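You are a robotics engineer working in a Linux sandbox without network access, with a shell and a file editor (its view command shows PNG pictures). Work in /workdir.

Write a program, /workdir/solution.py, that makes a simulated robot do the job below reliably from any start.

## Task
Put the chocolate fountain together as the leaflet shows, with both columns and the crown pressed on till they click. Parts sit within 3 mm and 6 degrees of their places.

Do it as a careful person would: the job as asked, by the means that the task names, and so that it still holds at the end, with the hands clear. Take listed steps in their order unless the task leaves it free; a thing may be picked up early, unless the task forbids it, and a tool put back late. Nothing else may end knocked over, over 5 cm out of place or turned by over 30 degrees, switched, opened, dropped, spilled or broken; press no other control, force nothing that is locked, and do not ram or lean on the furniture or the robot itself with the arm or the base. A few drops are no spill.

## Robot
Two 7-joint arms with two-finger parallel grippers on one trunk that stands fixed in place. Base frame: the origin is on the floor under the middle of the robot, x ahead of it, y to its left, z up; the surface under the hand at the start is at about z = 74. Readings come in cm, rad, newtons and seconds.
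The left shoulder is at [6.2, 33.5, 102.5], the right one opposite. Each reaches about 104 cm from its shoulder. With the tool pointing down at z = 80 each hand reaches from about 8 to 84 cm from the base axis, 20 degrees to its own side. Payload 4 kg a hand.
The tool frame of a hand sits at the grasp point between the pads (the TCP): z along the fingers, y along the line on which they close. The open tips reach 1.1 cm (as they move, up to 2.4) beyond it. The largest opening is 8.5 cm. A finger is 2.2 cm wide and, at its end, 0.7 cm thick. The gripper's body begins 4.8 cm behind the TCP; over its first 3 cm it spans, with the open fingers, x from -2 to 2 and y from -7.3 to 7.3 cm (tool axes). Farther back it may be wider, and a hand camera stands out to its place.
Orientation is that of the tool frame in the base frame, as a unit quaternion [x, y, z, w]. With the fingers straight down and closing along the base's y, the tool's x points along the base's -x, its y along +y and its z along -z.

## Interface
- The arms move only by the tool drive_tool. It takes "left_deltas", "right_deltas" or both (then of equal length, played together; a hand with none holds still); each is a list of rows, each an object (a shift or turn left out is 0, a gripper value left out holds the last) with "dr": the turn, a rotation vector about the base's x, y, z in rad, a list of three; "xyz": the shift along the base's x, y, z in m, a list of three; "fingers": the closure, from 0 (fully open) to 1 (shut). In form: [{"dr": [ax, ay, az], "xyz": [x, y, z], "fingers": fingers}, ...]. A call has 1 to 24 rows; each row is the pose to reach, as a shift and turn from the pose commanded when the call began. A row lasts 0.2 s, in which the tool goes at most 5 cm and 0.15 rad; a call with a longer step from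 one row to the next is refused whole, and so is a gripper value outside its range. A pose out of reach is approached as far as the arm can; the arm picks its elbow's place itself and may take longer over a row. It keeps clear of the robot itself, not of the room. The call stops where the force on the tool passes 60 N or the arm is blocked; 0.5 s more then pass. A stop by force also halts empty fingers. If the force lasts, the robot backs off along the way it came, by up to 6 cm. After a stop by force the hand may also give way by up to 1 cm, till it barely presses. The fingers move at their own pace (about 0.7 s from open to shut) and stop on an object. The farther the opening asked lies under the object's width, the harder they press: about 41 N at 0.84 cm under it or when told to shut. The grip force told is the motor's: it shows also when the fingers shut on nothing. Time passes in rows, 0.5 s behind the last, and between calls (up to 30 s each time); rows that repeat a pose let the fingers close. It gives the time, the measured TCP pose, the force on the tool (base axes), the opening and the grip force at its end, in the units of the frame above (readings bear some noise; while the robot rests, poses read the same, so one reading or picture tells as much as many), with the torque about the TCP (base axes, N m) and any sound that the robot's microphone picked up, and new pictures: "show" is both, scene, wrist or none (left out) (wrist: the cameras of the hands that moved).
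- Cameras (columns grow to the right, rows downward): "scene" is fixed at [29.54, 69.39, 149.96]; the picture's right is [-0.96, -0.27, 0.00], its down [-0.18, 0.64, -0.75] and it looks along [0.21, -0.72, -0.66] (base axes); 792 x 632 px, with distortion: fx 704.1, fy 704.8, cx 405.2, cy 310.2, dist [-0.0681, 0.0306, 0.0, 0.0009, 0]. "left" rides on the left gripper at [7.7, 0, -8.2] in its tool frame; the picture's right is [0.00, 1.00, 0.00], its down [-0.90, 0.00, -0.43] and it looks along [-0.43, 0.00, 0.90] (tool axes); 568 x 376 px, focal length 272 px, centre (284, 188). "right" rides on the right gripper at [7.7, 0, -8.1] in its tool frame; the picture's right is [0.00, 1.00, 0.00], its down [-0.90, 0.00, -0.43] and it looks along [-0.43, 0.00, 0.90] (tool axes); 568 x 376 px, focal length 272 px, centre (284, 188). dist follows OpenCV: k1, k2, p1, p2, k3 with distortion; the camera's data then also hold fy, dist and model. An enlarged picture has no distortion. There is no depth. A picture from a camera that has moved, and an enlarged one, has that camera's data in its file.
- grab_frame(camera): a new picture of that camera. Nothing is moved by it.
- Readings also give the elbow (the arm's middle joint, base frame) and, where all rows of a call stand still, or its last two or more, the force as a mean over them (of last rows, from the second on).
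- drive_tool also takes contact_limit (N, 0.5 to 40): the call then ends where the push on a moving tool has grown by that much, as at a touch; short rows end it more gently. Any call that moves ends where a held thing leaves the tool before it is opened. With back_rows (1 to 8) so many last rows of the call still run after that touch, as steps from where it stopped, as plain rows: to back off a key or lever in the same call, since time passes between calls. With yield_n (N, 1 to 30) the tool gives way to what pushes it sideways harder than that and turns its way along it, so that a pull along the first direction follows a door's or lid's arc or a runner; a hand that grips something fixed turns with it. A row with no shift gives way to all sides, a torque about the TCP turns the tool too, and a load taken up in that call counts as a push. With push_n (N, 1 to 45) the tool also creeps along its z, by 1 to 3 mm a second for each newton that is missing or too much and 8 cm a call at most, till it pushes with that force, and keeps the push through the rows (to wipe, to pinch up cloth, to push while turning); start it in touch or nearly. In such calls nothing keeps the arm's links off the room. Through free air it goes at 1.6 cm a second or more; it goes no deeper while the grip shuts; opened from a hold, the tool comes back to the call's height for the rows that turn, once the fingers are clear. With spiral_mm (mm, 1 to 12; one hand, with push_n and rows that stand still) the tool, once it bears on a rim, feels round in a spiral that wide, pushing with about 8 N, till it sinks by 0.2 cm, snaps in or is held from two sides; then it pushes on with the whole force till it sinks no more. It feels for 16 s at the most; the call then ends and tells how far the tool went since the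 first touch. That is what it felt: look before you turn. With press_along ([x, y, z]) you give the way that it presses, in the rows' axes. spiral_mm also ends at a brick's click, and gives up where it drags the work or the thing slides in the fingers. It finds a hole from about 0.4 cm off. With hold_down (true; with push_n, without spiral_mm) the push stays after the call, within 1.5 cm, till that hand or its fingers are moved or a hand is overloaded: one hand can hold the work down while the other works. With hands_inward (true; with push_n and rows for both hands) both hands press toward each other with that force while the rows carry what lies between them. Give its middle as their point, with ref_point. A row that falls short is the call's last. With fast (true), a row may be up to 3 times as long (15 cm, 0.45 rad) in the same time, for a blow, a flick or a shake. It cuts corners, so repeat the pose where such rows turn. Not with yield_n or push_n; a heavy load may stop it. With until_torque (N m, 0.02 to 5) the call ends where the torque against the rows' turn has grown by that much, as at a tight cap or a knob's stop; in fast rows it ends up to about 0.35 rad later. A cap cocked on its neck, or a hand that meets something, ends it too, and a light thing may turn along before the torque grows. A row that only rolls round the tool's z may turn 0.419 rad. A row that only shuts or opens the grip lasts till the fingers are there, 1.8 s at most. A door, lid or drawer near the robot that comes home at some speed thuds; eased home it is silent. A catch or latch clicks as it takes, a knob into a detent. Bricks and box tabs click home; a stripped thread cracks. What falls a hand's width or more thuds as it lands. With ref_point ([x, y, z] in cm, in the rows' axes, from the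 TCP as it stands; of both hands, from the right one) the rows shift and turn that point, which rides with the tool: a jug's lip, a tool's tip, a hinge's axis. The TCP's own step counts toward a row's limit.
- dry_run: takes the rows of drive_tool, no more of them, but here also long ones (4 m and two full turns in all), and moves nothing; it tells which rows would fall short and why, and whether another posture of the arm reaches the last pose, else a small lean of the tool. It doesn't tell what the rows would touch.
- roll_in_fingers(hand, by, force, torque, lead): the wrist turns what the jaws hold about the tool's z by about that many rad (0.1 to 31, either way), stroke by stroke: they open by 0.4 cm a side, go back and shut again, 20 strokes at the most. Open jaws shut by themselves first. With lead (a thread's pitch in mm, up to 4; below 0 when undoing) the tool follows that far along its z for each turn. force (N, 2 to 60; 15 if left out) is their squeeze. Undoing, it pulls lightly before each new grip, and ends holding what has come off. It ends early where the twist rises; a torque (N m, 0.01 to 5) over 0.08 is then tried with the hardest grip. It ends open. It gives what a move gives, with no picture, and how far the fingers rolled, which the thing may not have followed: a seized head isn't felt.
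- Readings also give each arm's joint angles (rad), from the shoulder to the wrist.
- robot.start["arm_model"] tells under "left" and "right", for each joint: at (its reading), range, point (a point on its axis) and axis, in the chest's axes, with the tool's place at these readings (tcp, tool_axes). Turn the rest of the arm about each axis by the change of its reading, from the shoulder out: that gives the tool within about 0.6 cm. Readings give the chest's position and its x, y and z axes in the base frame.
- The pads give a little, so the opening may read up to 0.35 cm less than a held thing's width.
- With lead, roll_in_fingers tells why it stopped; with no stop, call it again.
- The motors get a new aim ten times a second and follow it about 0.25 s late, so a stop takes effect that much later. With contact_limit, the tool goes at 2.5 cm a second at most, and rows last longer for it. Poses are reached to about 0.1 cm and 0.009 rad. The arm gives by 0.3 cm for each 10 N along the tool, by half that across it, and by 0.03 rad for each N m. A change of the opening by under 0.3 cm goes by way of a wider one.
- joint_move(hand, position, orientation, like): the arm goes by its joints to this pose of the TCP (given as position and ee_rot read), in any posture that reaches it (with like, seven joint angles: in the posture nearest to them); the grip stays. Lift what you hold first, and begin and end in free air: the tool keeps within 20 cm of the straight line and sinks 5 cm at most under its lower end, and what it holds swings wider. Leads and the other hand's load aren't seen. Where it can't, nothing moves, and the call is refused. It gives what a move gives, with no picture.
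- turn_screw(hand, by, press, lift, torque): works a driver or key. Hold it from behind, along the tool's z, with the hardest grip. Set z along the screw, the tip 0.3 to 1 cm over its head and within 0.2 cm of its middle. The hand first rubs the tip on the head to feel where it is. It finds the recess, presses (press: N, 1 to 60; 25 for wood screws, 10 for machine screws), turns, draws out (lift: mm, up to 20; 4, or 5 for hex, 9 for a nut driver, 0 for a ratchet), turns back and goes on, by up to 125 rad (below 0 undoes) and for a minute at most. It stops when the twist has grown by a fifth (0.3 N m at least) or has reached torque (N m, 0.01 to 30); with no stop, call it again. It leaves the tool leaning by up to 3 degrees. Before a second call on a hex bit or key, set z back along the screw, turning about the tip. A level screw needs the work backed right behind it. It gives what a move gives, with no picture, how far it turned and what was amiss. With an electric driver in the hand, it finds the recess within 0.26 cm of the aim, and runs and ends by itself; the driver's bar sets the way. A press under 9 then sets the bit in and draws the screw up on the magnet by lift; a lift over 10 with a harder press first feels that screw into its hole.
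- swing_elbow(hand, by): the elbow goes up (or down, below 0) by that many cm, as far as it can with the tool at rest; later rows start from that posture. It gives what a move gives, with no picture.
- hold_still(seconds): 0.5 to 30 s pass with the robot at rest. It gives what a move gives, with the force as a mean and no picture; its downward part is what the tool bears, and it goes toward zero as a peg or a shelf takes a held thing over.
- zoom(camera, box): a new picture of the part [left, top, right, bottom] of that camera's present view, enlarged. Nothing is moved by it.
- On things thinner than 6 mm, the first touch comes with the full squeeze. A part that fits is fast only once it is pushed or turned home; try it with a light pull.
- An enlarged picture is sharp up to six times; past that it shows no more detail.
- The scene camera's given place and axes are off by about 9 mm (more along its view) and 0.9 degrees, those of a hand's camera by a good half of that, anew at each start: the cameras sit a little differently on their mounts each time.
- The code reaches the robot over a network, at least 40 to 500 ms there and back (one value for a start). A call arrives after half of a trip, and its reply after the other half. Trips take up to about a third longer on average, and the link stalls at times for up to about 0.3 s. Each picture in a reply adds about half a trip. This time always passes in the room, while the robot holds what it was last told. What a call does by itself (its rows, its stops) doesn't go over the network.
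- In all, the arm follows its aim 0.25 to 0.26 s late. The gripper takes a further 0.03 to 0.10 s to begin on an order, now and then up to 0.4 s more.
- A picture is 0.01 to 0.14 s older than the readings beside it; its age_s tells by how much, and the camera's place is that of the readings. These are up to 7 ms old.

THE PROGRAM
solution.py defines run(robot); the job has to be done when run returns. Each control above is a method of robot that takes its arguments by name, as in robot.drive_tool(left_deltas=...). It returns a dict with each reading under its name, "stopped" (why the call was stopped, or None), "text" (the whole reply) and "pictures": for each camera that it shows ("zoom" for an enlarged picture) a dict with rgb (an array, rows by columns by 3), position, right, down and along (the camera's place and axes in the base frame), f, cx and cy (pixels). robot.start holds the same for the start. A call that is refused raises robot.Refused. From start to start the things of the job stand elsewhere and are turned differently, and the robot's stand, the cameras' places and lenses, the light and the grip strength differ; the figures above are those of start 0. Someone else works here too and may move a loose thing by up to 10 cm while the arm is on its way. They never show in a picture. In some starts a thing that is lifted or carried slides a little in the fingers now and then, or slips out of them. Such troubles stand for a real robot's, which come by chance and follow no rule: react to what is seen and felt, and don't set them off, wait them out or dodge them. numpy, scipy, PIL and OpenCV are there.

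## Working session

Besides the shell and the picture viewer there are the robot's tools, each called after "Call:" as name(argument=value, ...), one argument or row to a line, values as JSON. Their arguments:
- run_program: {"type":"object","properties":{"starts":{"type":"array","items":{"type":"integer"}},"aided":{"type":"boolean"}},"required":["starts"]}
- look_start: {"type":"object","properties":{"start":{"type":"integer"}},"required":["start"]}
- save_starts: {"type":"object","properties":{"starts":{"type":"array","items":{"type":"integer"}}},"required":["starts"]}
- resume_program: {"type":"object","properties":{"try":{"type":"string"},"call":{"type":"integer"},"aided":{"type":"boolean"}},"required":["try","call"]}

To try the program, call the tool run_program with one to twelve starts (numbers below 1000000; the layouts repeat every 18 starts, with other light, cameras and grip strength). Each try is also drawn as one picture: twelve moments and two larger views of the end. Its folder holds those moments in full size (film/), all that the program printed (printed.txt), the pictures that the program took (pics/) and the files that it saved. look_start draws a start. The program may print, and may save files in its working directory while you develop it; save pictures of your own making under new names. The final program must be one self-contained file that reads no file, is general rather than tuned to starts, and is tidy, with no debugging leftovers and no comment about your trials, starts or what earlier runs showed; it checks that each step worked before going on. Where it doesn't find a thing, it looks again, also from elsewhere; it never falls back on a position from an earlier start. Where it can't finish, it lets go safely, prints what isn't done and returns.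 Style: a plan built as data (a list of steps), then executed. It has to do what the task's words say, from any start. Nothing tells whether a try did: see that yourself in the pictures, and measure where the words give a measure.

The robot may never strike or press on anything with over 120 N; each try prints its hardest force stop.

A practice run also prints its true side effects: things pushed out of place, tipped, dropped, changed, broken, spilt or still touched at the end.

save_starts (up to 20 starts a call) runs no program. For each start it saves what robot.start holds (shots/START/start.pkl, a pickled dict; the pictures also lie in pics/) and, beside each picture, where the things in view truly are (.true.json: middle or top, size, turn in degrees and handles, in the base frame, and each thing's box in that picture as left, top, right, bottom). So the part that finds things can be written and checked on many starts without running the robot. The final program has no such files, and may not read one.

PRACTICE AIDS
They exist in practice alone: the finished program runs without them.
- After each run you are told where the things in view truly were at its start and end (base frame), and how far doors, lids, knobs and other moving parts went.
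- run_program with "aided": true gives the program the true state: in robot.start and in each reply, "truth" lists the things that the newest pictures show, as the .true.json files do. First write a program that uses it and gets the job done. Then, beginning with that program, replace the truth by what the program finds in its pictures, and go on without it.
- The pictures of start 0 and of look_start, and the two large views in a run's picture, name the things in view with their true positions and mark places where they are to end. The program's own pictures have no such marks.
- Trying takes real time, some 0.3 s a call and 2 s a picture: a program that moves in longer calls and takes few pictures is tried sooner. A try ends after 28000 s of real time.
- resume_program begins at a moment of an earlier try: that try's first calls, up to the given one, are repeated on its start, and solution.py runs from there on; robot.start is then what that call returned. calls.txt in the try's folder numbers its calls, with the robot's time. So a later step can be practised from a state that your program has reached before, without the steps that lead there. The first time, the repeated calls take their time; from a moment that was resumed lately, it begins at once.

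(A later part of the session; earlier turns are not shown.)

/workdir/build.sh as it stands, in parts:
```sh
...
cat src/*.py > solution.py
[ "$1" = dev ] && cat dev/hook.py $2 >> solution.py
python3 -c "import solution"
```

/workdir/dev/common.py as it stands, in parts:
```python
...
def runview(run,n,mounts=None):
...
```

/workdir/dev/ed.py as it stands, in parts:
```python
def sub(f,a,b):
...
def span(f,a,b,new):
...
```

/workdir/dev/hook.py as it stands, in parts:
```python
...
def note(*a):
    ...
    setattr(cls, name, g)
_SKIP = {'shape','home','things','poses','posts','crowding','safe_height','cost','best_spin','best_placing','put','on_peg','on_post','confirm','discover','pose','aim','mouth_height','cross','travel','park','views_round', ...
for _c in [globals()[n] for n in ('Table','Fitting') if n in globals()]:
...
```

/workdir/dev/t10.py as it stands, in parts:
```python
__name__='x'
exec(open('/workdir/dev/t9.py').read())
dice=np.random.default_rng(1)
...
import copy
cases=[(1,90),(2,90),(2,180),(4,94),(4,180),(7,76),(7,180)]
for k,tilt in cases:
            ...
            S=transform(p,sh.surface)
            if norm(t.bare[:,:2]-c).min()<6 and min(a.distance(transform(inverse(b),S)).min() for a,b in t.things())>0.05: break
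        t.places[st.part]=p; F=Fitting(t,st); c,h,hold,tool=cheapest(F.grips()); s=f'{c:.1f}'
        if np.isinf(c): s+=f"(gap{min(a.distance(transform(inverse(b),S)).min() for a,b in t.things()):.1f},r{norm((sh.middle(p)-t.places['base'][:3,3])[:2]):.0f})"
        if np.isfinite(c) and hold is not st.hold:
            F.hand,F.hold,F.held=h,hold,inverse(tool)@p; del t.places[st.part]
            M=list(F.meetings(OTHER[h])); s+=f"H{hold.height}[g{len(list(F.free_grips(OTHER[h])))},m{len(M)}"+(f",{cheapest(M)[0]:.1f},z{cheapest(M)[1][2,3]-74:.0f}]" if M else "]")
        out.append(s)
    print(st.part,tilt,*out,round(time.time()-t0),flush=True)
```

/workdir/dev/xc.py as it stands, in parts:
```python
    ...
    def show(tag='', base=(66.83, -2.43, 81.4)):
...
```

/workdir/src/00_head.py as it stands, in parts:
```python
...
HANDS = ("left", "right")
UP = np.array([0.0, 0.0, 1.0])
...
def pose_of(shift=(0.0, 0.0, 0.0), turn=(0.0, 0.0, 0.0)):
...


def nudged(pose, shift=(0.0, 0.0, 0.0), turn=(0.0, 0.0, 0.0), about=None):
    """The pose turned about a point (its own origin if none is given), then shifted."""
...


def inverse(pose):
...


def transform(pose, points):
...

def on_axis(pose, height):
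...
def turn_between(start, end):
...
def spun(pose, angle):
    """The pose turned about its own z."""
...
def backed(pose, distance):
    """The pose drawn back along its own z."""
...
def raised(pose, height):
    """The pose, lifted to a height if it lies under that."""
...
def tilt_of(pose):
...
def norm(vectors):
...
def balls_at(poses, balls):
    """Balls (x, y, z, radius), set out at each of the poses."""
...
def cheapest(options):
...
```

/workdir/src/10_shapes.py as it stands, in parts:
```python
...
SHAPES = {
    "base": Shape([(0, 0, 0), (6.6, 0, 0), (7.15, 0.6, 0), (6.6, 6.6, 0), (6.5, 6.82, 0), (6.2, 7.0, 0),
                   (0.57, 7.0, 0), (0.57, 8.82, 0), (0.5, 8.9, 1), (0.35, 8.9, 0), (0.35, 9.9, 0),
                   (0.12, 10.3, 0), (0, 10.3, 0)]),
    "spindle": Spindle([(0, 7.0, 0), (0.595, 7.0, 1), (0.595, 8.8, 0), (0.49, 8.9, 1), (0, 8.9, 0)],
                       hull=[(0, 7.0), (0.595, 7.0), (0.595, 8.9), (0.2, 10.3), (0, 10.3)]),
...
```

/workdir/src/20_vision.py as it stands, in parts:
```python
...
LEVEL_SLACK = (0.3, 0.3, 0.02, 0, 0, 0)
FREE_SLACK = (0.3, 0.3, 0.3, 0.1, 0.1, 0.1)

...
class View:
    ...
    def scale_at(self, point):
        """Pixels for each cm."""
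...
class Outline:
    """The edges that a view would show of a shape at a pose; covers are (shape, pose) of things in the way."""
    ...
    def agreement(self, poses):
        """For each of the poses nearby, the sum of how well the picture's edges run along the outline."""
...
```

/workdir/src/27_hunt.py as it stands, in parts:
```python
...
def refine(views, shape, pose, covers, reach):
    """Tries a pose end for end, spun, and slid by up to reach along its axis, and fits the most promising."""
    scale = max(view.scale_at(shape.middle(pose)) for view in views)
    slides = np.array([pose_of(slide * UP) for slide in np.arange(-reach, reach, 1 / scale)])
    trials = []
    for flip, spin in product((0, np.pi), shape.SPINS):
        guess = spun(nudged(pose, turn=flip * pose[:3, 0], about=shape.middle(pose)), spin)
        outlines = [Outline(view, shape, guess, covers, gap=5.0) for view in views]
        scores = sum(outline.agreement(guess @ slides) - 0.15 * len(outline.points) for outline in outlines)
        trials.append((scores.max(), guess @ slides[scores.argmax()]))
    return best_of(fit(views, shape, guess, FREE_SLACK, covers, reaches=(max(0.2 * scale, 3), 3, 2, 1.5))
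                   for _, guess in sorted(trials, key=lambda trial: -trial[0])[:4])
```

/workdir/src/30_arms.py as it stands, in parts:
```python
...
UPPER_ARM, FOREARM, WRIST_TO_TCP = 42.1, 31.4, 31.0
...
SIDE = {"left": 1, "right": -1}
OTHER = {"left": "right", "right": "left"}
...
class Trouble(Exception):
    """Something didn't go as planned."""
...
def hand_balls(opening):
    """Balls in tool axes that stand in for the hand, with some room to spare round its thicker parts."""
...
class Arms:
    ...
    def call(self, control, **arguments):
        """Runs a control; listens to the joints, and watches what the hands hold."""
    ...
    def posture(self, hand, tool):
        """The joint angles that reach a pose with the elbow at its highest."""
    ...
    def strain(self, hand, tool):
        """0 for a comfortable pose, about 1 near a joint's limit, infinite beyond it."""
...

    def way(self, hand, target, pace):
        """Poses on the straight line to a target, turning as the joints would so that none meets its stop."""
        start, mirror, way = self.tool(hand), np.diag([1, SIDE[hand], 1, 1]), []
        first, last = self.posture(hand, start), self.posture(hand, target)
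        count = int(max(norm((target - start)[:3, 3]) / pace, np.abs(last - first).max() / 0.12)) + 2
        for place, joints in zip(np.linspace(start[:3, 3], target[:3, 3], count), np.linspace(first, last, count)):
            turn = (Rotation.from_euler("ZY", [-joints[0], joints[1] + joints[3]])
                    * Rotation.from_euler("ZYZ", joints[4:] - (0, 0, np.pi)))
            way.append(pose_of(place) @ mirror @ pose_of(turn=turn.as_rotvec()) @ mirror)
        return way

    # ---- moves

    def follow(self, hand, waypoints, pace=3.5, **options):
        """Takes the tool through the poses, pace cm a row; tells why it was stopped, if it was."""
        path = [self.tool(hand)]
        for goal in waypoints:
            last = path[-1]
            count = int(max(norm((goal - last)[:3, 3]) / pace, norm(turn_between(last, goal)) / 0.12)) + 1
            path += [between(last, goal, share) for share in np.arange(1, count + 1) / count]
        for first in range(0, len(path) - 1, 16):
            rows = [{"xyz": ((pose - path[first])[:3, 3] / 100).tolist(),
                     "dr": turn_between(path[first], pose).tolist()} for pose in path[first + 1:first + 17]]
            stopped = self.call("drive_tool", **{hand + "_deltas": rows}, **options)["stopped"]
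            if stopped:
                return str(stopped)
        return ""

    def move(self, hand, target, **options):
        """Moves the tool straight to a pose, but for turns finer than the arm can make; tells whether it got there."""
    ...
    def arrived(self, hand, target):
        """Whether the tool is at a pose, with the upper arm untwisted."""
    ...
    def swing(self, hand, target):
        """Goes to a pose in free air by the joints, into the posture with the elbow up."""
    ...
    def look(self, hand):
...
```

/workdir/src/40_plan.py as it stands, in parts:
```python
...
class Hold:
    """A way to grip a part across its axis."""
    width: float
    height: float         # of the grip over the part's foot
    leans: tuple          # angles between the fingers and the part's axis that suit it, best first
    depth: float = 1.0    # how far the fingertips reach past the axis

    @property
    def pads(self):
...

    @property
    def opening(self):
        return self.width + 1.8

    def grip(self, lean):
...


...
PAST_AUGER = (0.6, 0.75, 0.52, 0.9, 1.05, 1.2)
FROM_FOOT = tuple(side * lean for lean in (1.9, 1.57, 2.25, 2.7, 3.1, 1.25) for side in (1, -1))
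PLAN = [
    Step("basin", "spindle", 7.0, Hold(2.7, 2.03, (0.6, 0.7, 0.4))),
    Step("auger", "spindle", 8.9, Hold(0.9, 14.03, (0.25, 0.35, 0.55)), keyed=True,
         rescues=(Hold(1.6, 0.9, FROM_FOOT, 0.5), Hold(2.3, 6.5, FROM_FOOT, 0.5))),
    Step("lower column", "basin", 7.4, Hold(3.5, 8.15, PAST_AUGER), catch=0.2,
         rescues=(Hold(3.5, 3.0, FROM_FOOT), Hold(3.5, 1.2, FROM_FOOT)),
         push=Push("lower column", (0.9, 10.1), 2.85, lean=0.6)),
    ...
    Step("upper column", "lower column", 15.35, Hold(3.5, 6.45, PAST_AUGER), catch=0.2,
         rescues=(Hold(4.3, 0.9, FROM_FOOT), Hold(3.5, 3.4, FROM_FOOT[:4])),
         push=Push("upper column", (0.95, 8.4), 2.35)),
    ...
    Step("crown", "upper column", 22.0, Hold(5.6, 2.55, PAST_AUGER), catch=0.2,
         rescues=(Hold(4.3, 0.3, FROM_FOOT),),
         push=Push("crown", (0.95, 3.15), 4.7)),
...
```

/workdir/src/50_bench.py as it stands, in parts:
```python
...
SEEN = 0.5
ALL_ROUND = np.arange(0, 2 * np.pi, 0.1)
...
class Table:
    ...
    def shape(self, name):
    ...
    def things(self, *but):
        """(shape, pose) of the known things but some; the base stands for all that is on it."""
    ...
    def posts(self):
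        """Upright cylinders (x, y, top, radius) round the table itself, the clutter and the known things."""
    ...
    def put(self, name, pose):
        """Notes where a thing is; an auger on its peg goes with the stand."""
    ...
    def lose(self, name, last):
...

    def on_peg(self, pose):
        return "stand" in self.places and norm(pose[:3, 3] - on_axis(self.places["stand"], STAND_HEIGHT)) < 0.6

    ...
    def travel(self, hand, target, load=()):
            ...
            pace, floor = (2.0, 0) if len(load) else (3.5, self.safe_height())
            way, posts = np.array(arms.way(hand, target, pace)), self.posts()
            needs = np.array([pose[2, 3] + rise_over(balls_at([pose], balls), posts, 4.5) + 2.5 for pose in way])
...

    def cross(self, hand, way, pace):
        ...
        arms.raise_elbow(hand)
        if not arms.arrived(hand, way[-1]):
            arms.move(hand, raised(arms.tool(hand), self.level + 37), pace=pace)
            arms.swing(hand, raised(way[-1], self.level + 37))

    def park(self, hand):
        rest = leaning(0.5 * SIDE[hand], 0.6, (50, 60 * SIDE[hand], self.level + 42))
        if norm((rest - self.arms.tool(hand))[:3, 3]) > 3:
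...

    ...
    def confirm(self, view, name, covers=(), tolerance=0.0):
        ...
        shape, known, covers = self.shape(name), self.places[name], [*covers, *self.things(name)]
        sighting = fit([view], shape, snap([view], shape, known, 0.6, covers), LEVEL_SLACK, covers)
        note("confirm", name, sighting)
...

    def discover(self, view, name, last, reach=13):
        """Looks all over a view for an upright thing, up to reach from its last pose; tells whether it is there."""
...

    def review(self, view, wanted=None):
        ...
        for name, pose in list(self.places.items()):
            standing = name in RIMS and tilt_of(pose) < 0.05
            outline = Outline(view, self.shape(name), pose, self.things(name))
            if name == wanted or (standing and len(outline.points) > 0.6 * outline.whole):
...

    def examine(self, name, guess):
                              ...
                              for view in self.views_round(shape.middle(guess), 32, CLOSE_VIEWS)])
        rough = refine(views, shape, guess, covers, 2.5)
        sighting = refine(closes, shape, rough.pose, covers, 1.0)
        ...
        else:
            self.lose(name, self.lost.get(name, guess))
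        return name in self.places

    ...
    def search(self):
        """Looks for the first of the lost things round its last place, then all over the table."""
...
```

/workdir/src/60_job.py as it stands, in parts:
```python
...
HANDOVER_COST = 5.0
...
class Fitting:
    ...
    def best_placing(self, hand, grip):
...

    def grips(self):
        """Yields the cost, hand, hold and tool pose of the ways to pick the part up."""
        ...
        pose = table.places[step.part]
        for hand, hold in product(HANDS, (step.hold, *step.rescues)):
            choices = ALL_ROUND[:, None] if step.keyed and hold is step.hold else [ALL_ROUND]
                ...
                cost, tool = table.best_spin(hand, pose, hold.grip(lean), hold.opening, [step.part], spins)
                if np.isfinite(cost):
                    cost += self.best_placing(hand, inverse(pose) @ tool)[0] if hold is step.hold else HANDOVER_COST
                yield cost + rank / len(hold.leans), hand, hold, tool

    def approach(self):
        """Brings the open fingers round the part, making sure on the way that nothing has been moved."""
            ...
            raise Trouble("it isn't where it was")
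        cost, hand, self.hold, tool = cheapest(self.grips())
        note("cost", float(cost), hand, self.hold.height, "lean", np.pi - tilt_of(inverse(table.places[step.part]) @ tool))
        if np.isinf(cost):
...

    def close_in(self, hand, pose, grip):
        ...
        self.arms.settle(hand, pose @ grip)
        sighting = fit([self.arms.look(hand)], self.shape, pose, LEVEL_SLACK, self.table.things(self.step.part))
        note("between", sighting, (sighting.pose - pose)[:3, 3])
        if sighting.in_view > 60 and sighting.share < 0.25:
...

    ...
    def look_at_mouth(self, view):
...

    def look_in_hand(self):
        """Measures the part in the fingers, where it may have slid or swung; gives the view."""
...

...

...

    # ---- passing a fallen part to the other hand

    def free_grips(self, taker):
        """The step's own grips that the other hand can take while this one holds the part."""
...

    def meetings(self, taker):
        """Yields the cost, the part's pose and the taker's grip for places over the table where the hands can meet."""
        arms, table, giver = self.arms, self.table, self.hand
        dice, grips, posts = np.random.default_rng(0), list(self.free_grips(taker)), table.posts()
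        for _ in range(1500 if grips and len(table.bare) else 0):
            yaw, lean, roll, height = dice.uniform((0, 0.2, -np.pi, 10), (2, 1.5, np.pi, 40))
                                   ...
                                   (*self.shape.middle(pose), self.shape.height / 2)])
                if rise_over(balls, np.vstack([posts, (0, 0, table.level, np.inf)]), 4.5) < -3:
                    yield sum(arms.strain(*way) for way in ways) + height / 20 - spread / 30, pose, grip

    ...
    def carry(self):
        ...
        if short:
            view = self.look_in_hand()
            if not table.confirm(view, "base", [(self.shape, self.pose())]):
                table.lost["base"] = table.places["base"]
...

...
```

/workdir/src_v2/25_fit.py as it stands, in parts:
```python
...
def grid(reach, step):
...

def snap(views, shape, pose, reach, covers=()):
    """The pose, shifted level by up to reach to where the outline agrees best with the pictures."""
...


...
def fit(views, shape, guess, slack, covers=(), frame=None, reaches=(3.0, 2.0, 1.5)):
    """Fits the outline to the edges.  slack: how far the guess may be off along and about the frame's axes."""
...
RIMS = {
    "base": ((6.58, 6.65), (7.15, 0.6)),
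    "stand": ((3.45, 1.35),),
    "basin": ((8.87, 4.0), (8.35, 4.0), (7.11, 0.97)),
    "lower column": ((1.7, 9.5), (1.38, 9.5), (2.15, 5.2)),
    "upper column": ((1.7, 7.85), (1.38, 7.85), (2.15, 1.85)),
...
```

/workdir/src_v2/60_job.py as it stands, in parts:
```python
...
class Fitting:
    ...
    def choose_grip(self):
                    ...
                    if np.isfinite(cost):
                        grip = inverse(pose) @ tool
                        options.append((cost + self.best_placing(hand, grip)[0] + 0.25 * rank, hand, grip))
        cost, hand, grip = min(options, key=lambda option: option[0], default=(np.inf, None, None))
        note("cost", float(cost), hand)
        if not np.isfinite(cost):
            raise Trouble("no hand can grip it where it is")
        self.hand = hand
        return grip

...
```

```bash
cd /workdir && python3 - <<'E'
exec(open('/workdir/dev/ed.py').read())
sub('src/20_vision.py','FREE_SLACK = (0.3, 0.3, 0.3, 0.1, 0.1, 0.1)','SHIFT_SLACK = (0.2, 0.2, 0.2, 0, 0, 0)\nFREE_SLACK = (0.3, 0.3, 0.3, 0.2, 0.2, 0.2)\nGRIP_SLACK = (0.2, 0.05, 0.2, 0.005, 0.05, 0.005)')
f='src/25_fit.py'
span(f,'def snap(','    scores = sum(','''def snap(views, shape, pose, reach, covers=(), level=True):
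    """The pose, shifted by up to reach (level, or else across the view) to where the outline agrees best."""
    scale = max(view.scale_at(on_axis(pose, shape.height)) for view in views)
    shifts = grid(reach, 1.2 / scale) @ (np.eye(4) if level else views[0].camera)[:3, :2].T
    poses = np.tile(pose, (len(shifts), 1, 1))
    poses[:, :3, 3] += shifts
''')
f='src/27_hunt.py'
open('/workdir/'+f,'a').write('''
def measure(views, closes, shape, guess, covers):
    """A part's pose from wide and enlarged views of it, and the share of its outline that the enlarged ones show."""
    pose = refine(closes, shape, refine(views, shape, guess, covers, 2.5).pose, covers, 1.0).pose
    singles = [fit([close], shape, snap([close], shape, pose, 0.15, covers, level=False), FREE_SLACK, covers,
                   reaches=(6, 4, 3, 2, 1.5)) for close in closes]
    spin = np.median([turn_between(pose, single.pose) @ pose[:3, 2] for single in singles])
    return spun(pose, spin), np.median([single.share for single in singles])


def find_in_fingers(view, close, shape, pose, pads, covers):
    """Fits a held part where it was gripped, or else where it has clearly slid or swung to between the pads."""
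    def fitted(view, guess):
        return fit([view], shape, snap([view], shape, guess, 0.12, level=False), GRIP_SLACK, covers, pads)

    outline, best = Outline(view, shape, pose, gap=5.0), fitted(close, pose)
    trials = [[nudged(pose, slide * pose[:3, 2]) for slide in np.arange(-1.2, 0.5, 0.05)]]
    if best.share < 0.65:
        trials += [[pads @ pose_of((x, 0, z), (0, swing, 0)) @ inverse(pads) @ pose
                    for x, z in grid(1.2, 0.1) for swing in swings] for swings in np.linspace(-0.3, 0.3, 30).reshape(5, 6)]
    for poses in trials:
        other = fitted(close, fitted(view, poses[outline.agreement(np.array(poses)).argmax()]).pose)
        if other.share > max(best.share + 0.02, 0.55):
            best = other
    return best

''')
f='src/30_arms.py'
span(f,'    def way(','    # ---- moves','''    def tool_in(self, hand, joints):
        """The tool's pose in a posture."""
        tool, mirror = pose_of(turn=-joints[0] * UP), np.diag([1, SIDE[hand], 1, 1])
        for bend, length, roll in zip(joints[1::2], (UPPER_ARM, FOREARM, WRIST_TO_TCP), joints[2::2] - (0, 0, np.pi)):
            tool = tool @ pose_of(turn=(0, bend, 0)) @ pose_of(length * UP, roll * UP)
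        return pose_of(self.shoulders[hand]) @ mirror @ tool @ mirror

    def way(self, hand, target, pace):
        """The tool's poses as the joints turn evenly to a target, so that none meets its stop."""
        first, last = self.posture(hand, self.tool(hand)), self.posture(hand, target)
        count = int(max(1.2 * norm((target - self.tool(hand))[:3, 3]) / pace, np.abs(last - first).max() / 0.12)) + 2
        return np.array([self.tool_in(hand, joints) for joints in np.linspace(first, last, count)])

''')
span(f,'            stopped = self.call("drive_tool"','        return ""','''            reply = self.call("drive_tool", **{hand + "_deltas": rows}, **options)
            if reply["stopped"] or "out of reach" in reply["text"]:
                return reply["text"]
''')
sub(f,'tells why it was stopped, if it was."""','gives the robot\'s reply if that falls short."""')
f='src/40_plan.py'
sub(f,'''    depth: float = 1.0    # how far the fingertips reach past the axis
''','''    depth: float = 1.0    # how far the fingertips reach past the axis
    play: float = 1.8     # by how much the fingers open wider than the part
''')
sub(f,'self.width + 1.8','self.width + self.play')
sub(f,'PLAN = [','''

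def rescues(*places):
    """Holds from the foot's side at these (width, height): full ones, and shallow ones for tight spots."""
    return tuple(Hold(*place, FROM_FOOT, *room) for room in ((1.0, 1.8), (0.45, 0.9)) for place in places)


PLAN = [''')
sub(f,'(Hold(1.6, 0.9, FROM_FOOT, 0.5), Hold(2.3, 6.5, FROM_FOOT, 0.5))','rescues((1.6, 0.9), (2.3, 7.0), (2.3, 4.2), (2.3, 10.3))')
sub(f,'(Hold(3.5, 3.0, FROM_FOOT), Hold(3.5, 1.2, FROM_FOOT))','rescues((3.5, 3.0), (3.5, 0.9))')
sub(f,'(Hold(4.3, 0.9, FROM_FOOT), Hold(3.5, 3.4, FROM_FOOT[:4]))','rescues((4.3, 0.9))')
sub(f,'(Hold(4.3, 0.3, FROM_FOOT),)','rescues((4.3, 0.4))')
sub(f,'(1.9, 1.57, 2.25, 2.7, 3.1, 1.25)','(1.9, 1.57, 2.3, 3.0, 1.25)')
f='src/50_bench.py'
sub(f,'np.array(arms.way(hand, target, pace))','arms.way(hand, target, pace)')
span(f,'        if not arms.arrived(hand, way[-1]):','    def park','''        if not arms.arrived(hand, way[-1]):
            arms.move(hand, raised(arms.tool(hand), self.level + 37), pace=pace)
            ends = [raised(way[-1], self.level + height) for height in (37, 33, 29)]
            arms.swing(hand, next((end for end in ends if np.isfinite(arms.strain(hand, end))), way[-1]))

''')
span(f,'        sighting = fit([view], shape, snap([view], shape, known, 0.6','    def discover(','''        if self.standing(name):
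            sighting, least = fit([view], shape, snap([view], shape, known, 0.6, covers), LEVEL_SLACK, covers), 0.45
        else:
            sighting, least = fit([view], shape, snap([view], shape, known, 0.3, covers, False), SHIFT_SLACK, covers), 0.3
        note("confirm", name, sighting)
        shift = (sighting.pose - known)[:3, 3] * (1, 1, 0)
        if sighting.share > least and norm(shift) > tolerance and self.standing(name):
            self.put(name, nudged(known, shift))
        return sighting.share > least

''')
sub(f,'''            standing = name in RIMS and tilt_of(pose) < 0.05
            outline = Outline(view, self.shape(name), pose, self.things(name))''','''            standing, outline = self.standing(name), Outline(view, self.shape(name), pose, self.things(name))''')
sub(f,'''    def on_peg(''','''    def standing(self, name):
        """Whether a thing stands upright on the table, where its rims give it away."""
        return name in RIMS and tilt_of(self.places[name]) < 0.05 and self.places[name][2, 3] < self.level + 0.5

    def on_peg(''')
span(f,'        rough = refine(','        else:\n            self.lose(name, self.lost','''        pose, share = measure(views, closes, shape, guess, covers)
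        note("examine <", pose, float(share))
        if share > SEEN + 0.05:
            gap = transform(pose, shape.surface)[:, 2].min() - self.level
            self.put(name, nudged(pose, -gap * (gap < 0.35) * UP))
''')
f='src/60_job.py'
span(f,'    def look_in_hand(self):','    # ---- passing','''    def look_in_hand(self, least=0.0):
        """Measures the part in the fingers, of which at least this share has to show; gives the view."""
        view = self.arms.look(self.hand)
        pose, pads = view.tool @ self.held, view.tool @ self.hold.pads
        close = self.look_at_mouth(view) if self.step.keyed and self.hold is self.step.hold else view
        sighting = find_in_fingers(view, close, self.shape, pose, pads, self.table.things())
        note("in hand", sighting, "moved", (inverse(pads) @ sighting.pose @ inverse(pose) @ pads)[:3, 3], np.degrees(turn_between(pose, sighting.pose) @ pads[:3, :3]))
        if sighting.share < least:
            raise Trouble("it isn't to be seen in the fingers")
        if sighting.share > 0.45:
            self.held = inverse(view.tool) @ sighting.pose
        return view

''')
sub(f,'''            view = self.look_in_hand()
            pose = view.tool''','''            view = self.look_in_hand(least=0.45)
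            pose = view.tool''')
span(f,'        sighting = fit([self.arms.look(hand)]','        note("between"','''        views, covers = [self.arms.look(hand)], self.table.things(self.step.part)
        sighting = fit(views, self.shape, snap(views, self.shape, pose, 0.25, covers, False), SHIFT_SLACK, covers)
''')
span(f,'    def free_grips(','    def meetings','''    def free_grips(self, taker, taken, opening):
        """Yields the step's own grips that are left for one hand while the other has taken one."""
        hold, giver = self.step.hold, balls_at([taken], hand_balls(opening))
        for lean, spin in product(hold.leans[:2], ALL_ROUND[::4]):
            grip = pose_of(turn=spin * UP) @ hold.grip(lean)
            balls = balls_at([backed(grip, distance) for distance in (0, 2, 5, 10)], hand_balls(hold.opening))
            gap = (cdist(balls[:, :3], giver[:, :3]) - balls[:, 3:] - giver[:, 3]).min()
            if gap > 0.3 and np.isfinite(self.best_placing(taker, grip)[0]):
                yield grip

''')
sub(f,'''        dice, grips, posts = np.random.default_rng(0), list(self.free_grips(taker)), table.posts()
        for _ in range(1500 if''','''        dice, posts = np.random.default_rng(0), table.posts()
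        grips = list(self.free_grips(taker, inverse(self.held), self.hold.opening))
        for _ in range(1000 if''')
sub(f,'np.vstack([posts, (0, 0, table.level, np.inf)])','posts')
span(f,'                if np.isfinite(cost):\n                    cost +=','    def approach','''                grip = inverse(pose) @ tool
                if np.isfinite(cost) and hold is step.hold:
                    cost += self.best_placing(hand, grip)[0]
                elif np.isfinite(cost):
                    cost += HANDOVER_COST if len(next(self.free_grips(OTHER[hand], grip, hold.opening), ())) else np.inf
                yield cost + rank / len(hold.leans) + 3 * (1 - hold.depth), hand, hold, tool

''')
sub(f,'''    def grips(self):''','''    def grips(self, holds):''')
sub(f,'product(HANDS, (step.hold, *step.rescues))','product(HANDS, holds)')
sub(f,'''        cost, hand, self.hold, tool = cheapest(self.grips())
''','''        cost, hand, self.hold, tool = self.best_grip()
''')
sub(f,'''    def approach(self):''','''    def best_grip(self):
        direct = cheapest(self.grips([self.step.hold]))
        return direct if direct[0] < HANDOVER_COST else cheapest([direct, *self.grips(self.step.rescues)])

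    def approach(self):''')
sub('dev/hook.py',"'review'}","'review','standing','best_grip'}")
s=open('/workdir/dev/t10.py').read()
s=s.replace('cheapest(F.grips())','F.best_grip()').replace('for a,b in t.things()):.1f}','for a,b in t.things(st.part)):.1f}')
i=s.index('        if np.isfinite(c) and hold'); j=s.index('        out.append')
s=s[:i]+"        if hold is not st.hold: s+=f'H{hold.height}/{hold.depth}'\n"+s[j:]
s=s.replace('cases=[(1,90),(2,90),(2,180),(4,94),(4,180),(7,76),(7,180)]','cases=[(1,90),(2,90),(4,94),(7,180),(7,0),(6,0)]').replace("if norm(t.bare","if norm(c-t.places['base'][:2,3])<18 and norm(t.bare")
open('/workdir/dev/t10.py','w').write(s)
E
./build.sh dev dev/drop.py
cat > dev/t13.py <<'E'
exec(open('/workdir/dev/common.py').read())
import re,time
dice=np.random.default_rng(0)
from collections import defaultdict
R=defaultdict(list); t0=time.time(); N=0
for d in sorted(glob.glob('/workdir/runs/029_*')+glob.glob('/workdir/runs/030_start1[05]')+glob.glob('/workdir/runs/023_start1[4567]')):
    r=os.path.basename(d); g=z=None
    for l in open(d+'/log.txt'):
        if l.startswith('> run'): st=[s for s in PLAN if s.part==l[6:].strip()][0]
        if m:=re.search(r'grab v(\d+)',l): g=int(m[1])
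        if m:=re.search(r'zoom v(\d+)',l): z=int(m[1])
        m=re.search(r'in hand <\[(.*?)\]y(.*?)t(.*?) ',l)
        if m and float(m[3])<0.5 and (st.keyed or dice.random()<0.3):
            P=pose_of(np.array(m[1].split(),float),np.radians(float(m[2]))*UP); v=runview(r,g); c=runview(r,z) if st.keyed else v
            pads=v.tool@st.hold.pads; G=pads@pose_of(turn=(0,dice.normal(0,.025),0))@inverse(pads)@nudged(spun(P,dice.normal(0,.25)),dice.uniform(0.2,.8)*UP)
            s=find_in_fingers(v,c,SHAPES[st.part],G,pads,[]); N+=1
            R[st.part].append((norm((s.pose-P)[:2,3]),abs(s.pose[2,3]-P[2,3]),s.share))
for k,v in R.items(): v=np.array(v); print(k,len(v),'xy',np.sort(v[:,0])[-4:].round(2),'z',np.sort(v[:,1])[-6:].round(2),'share',np.sort(v[:,2])[:3].round(2))
print((time.time()-t0)/N)
E
python3 dev/t13.py & python3 dev/t10.py; wait
```

```text
basin 3 xy [0. 0. 0.] z [0. 0. 0.] share [0.88 0.9  0.93]
auger 33 xy [0.81 1.2  2.84 4.64] z [0.31 0.61 0.62 1.29 1.79 2.17] share [0.34 0.56 0.62]
large tier 8 xy [0. 0. 0. 0.] z [0.   0.   0.   0.   0.01 0.01] share [0.7  0.7  0.72]
upper column 9 xy [0.01 0.01 0.01 0.01] z [0.01 0.01 0.01 0.01 0.01 0.02] share [0.69 0.71 0.72]
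crown 4 xy [0.   0.01 0.01 0.01] z [0.   0.   0.01 0.01] share [0.76 0.79 0.81]
lower column 4 xy [0.   0.   0.01 0.01] z [0.   0.   0.01 0.16] share [0.76 0.81 0.82]
middle tier 2 xy [0.   0.01] z [0.01 0.01] share [0.77 0.89]
small tier 4 xy [0. 0. 0. 0.] z [0. 0. 0. 0.] share [0.72 0.77 0.81]
0.7530956517404584
auger 90 6.6H4.2/1.0 8.6H10.3/0.45 7.9H10.3/1.0 12.6H10.3/0.45 9.1H10.3/0.45 inf(gap0.7,r10) 7.2H0.9/0.45 7.8H0.9/0.45 8.3H10.3/0.45 inf(gap2.2,r10) 7.5H0.9/0.45 inf(gap3.5,r14) 8.1H0.9/0.45 7.1H10.3/1.0 48
lower column 90 5.5H0.9/1.0 5.5H3.0/1.0 inf(gap1.8,r11) 5.1H0.9/1.0 0.9 9.1H0.9/1.0 1.9 2.7 6.2H0.9/1.0 5.9H3.0/1.0 2.1 5.2H0.9/1.0 13.1H3.0/0.45 1.8 32
upper column 94 2.0 5.3H0.9/1.0 1.7 5.6H0.9/1.0 5.0H0.9/1.0 7.5H0.9/0.45 inf(gap0.5,r11) 1.6 5.0H0.9/1.0 7.0H0.9/1.0 5.0H0.9/1.0 5.9H0.9/1.0 7.1H0.9/1.0 6.0H0.9/1.0 21
crown 180 5.9H0.4/1.0 6.0H0.4/1.0 5.7H0.4/1.0 5.9H0.4/1.0 5.7H0.4/1.0 5.7H0.4/1.0 5.8H0.4/1.0 5.9H0.4/1.0 5.7H0.4/1.0 5.6H0.4/1.0 6.0H0.4/1.0 6.0H0.4/1.0 5.8H0.4/1.0 5.9H0.4/1.0 26
crown 0 0.5 0.7 0.2 0.5 1.0 1.9 0.3 0.4 0.4 0.9 0.3 0.2 0.3 0.4 11
small tier 0 0.2 0.1 0.2 0.7 0.6 0.4 0.8 0.4 0.2 1.0 3.7 1.1 0.2 0.6 12
```

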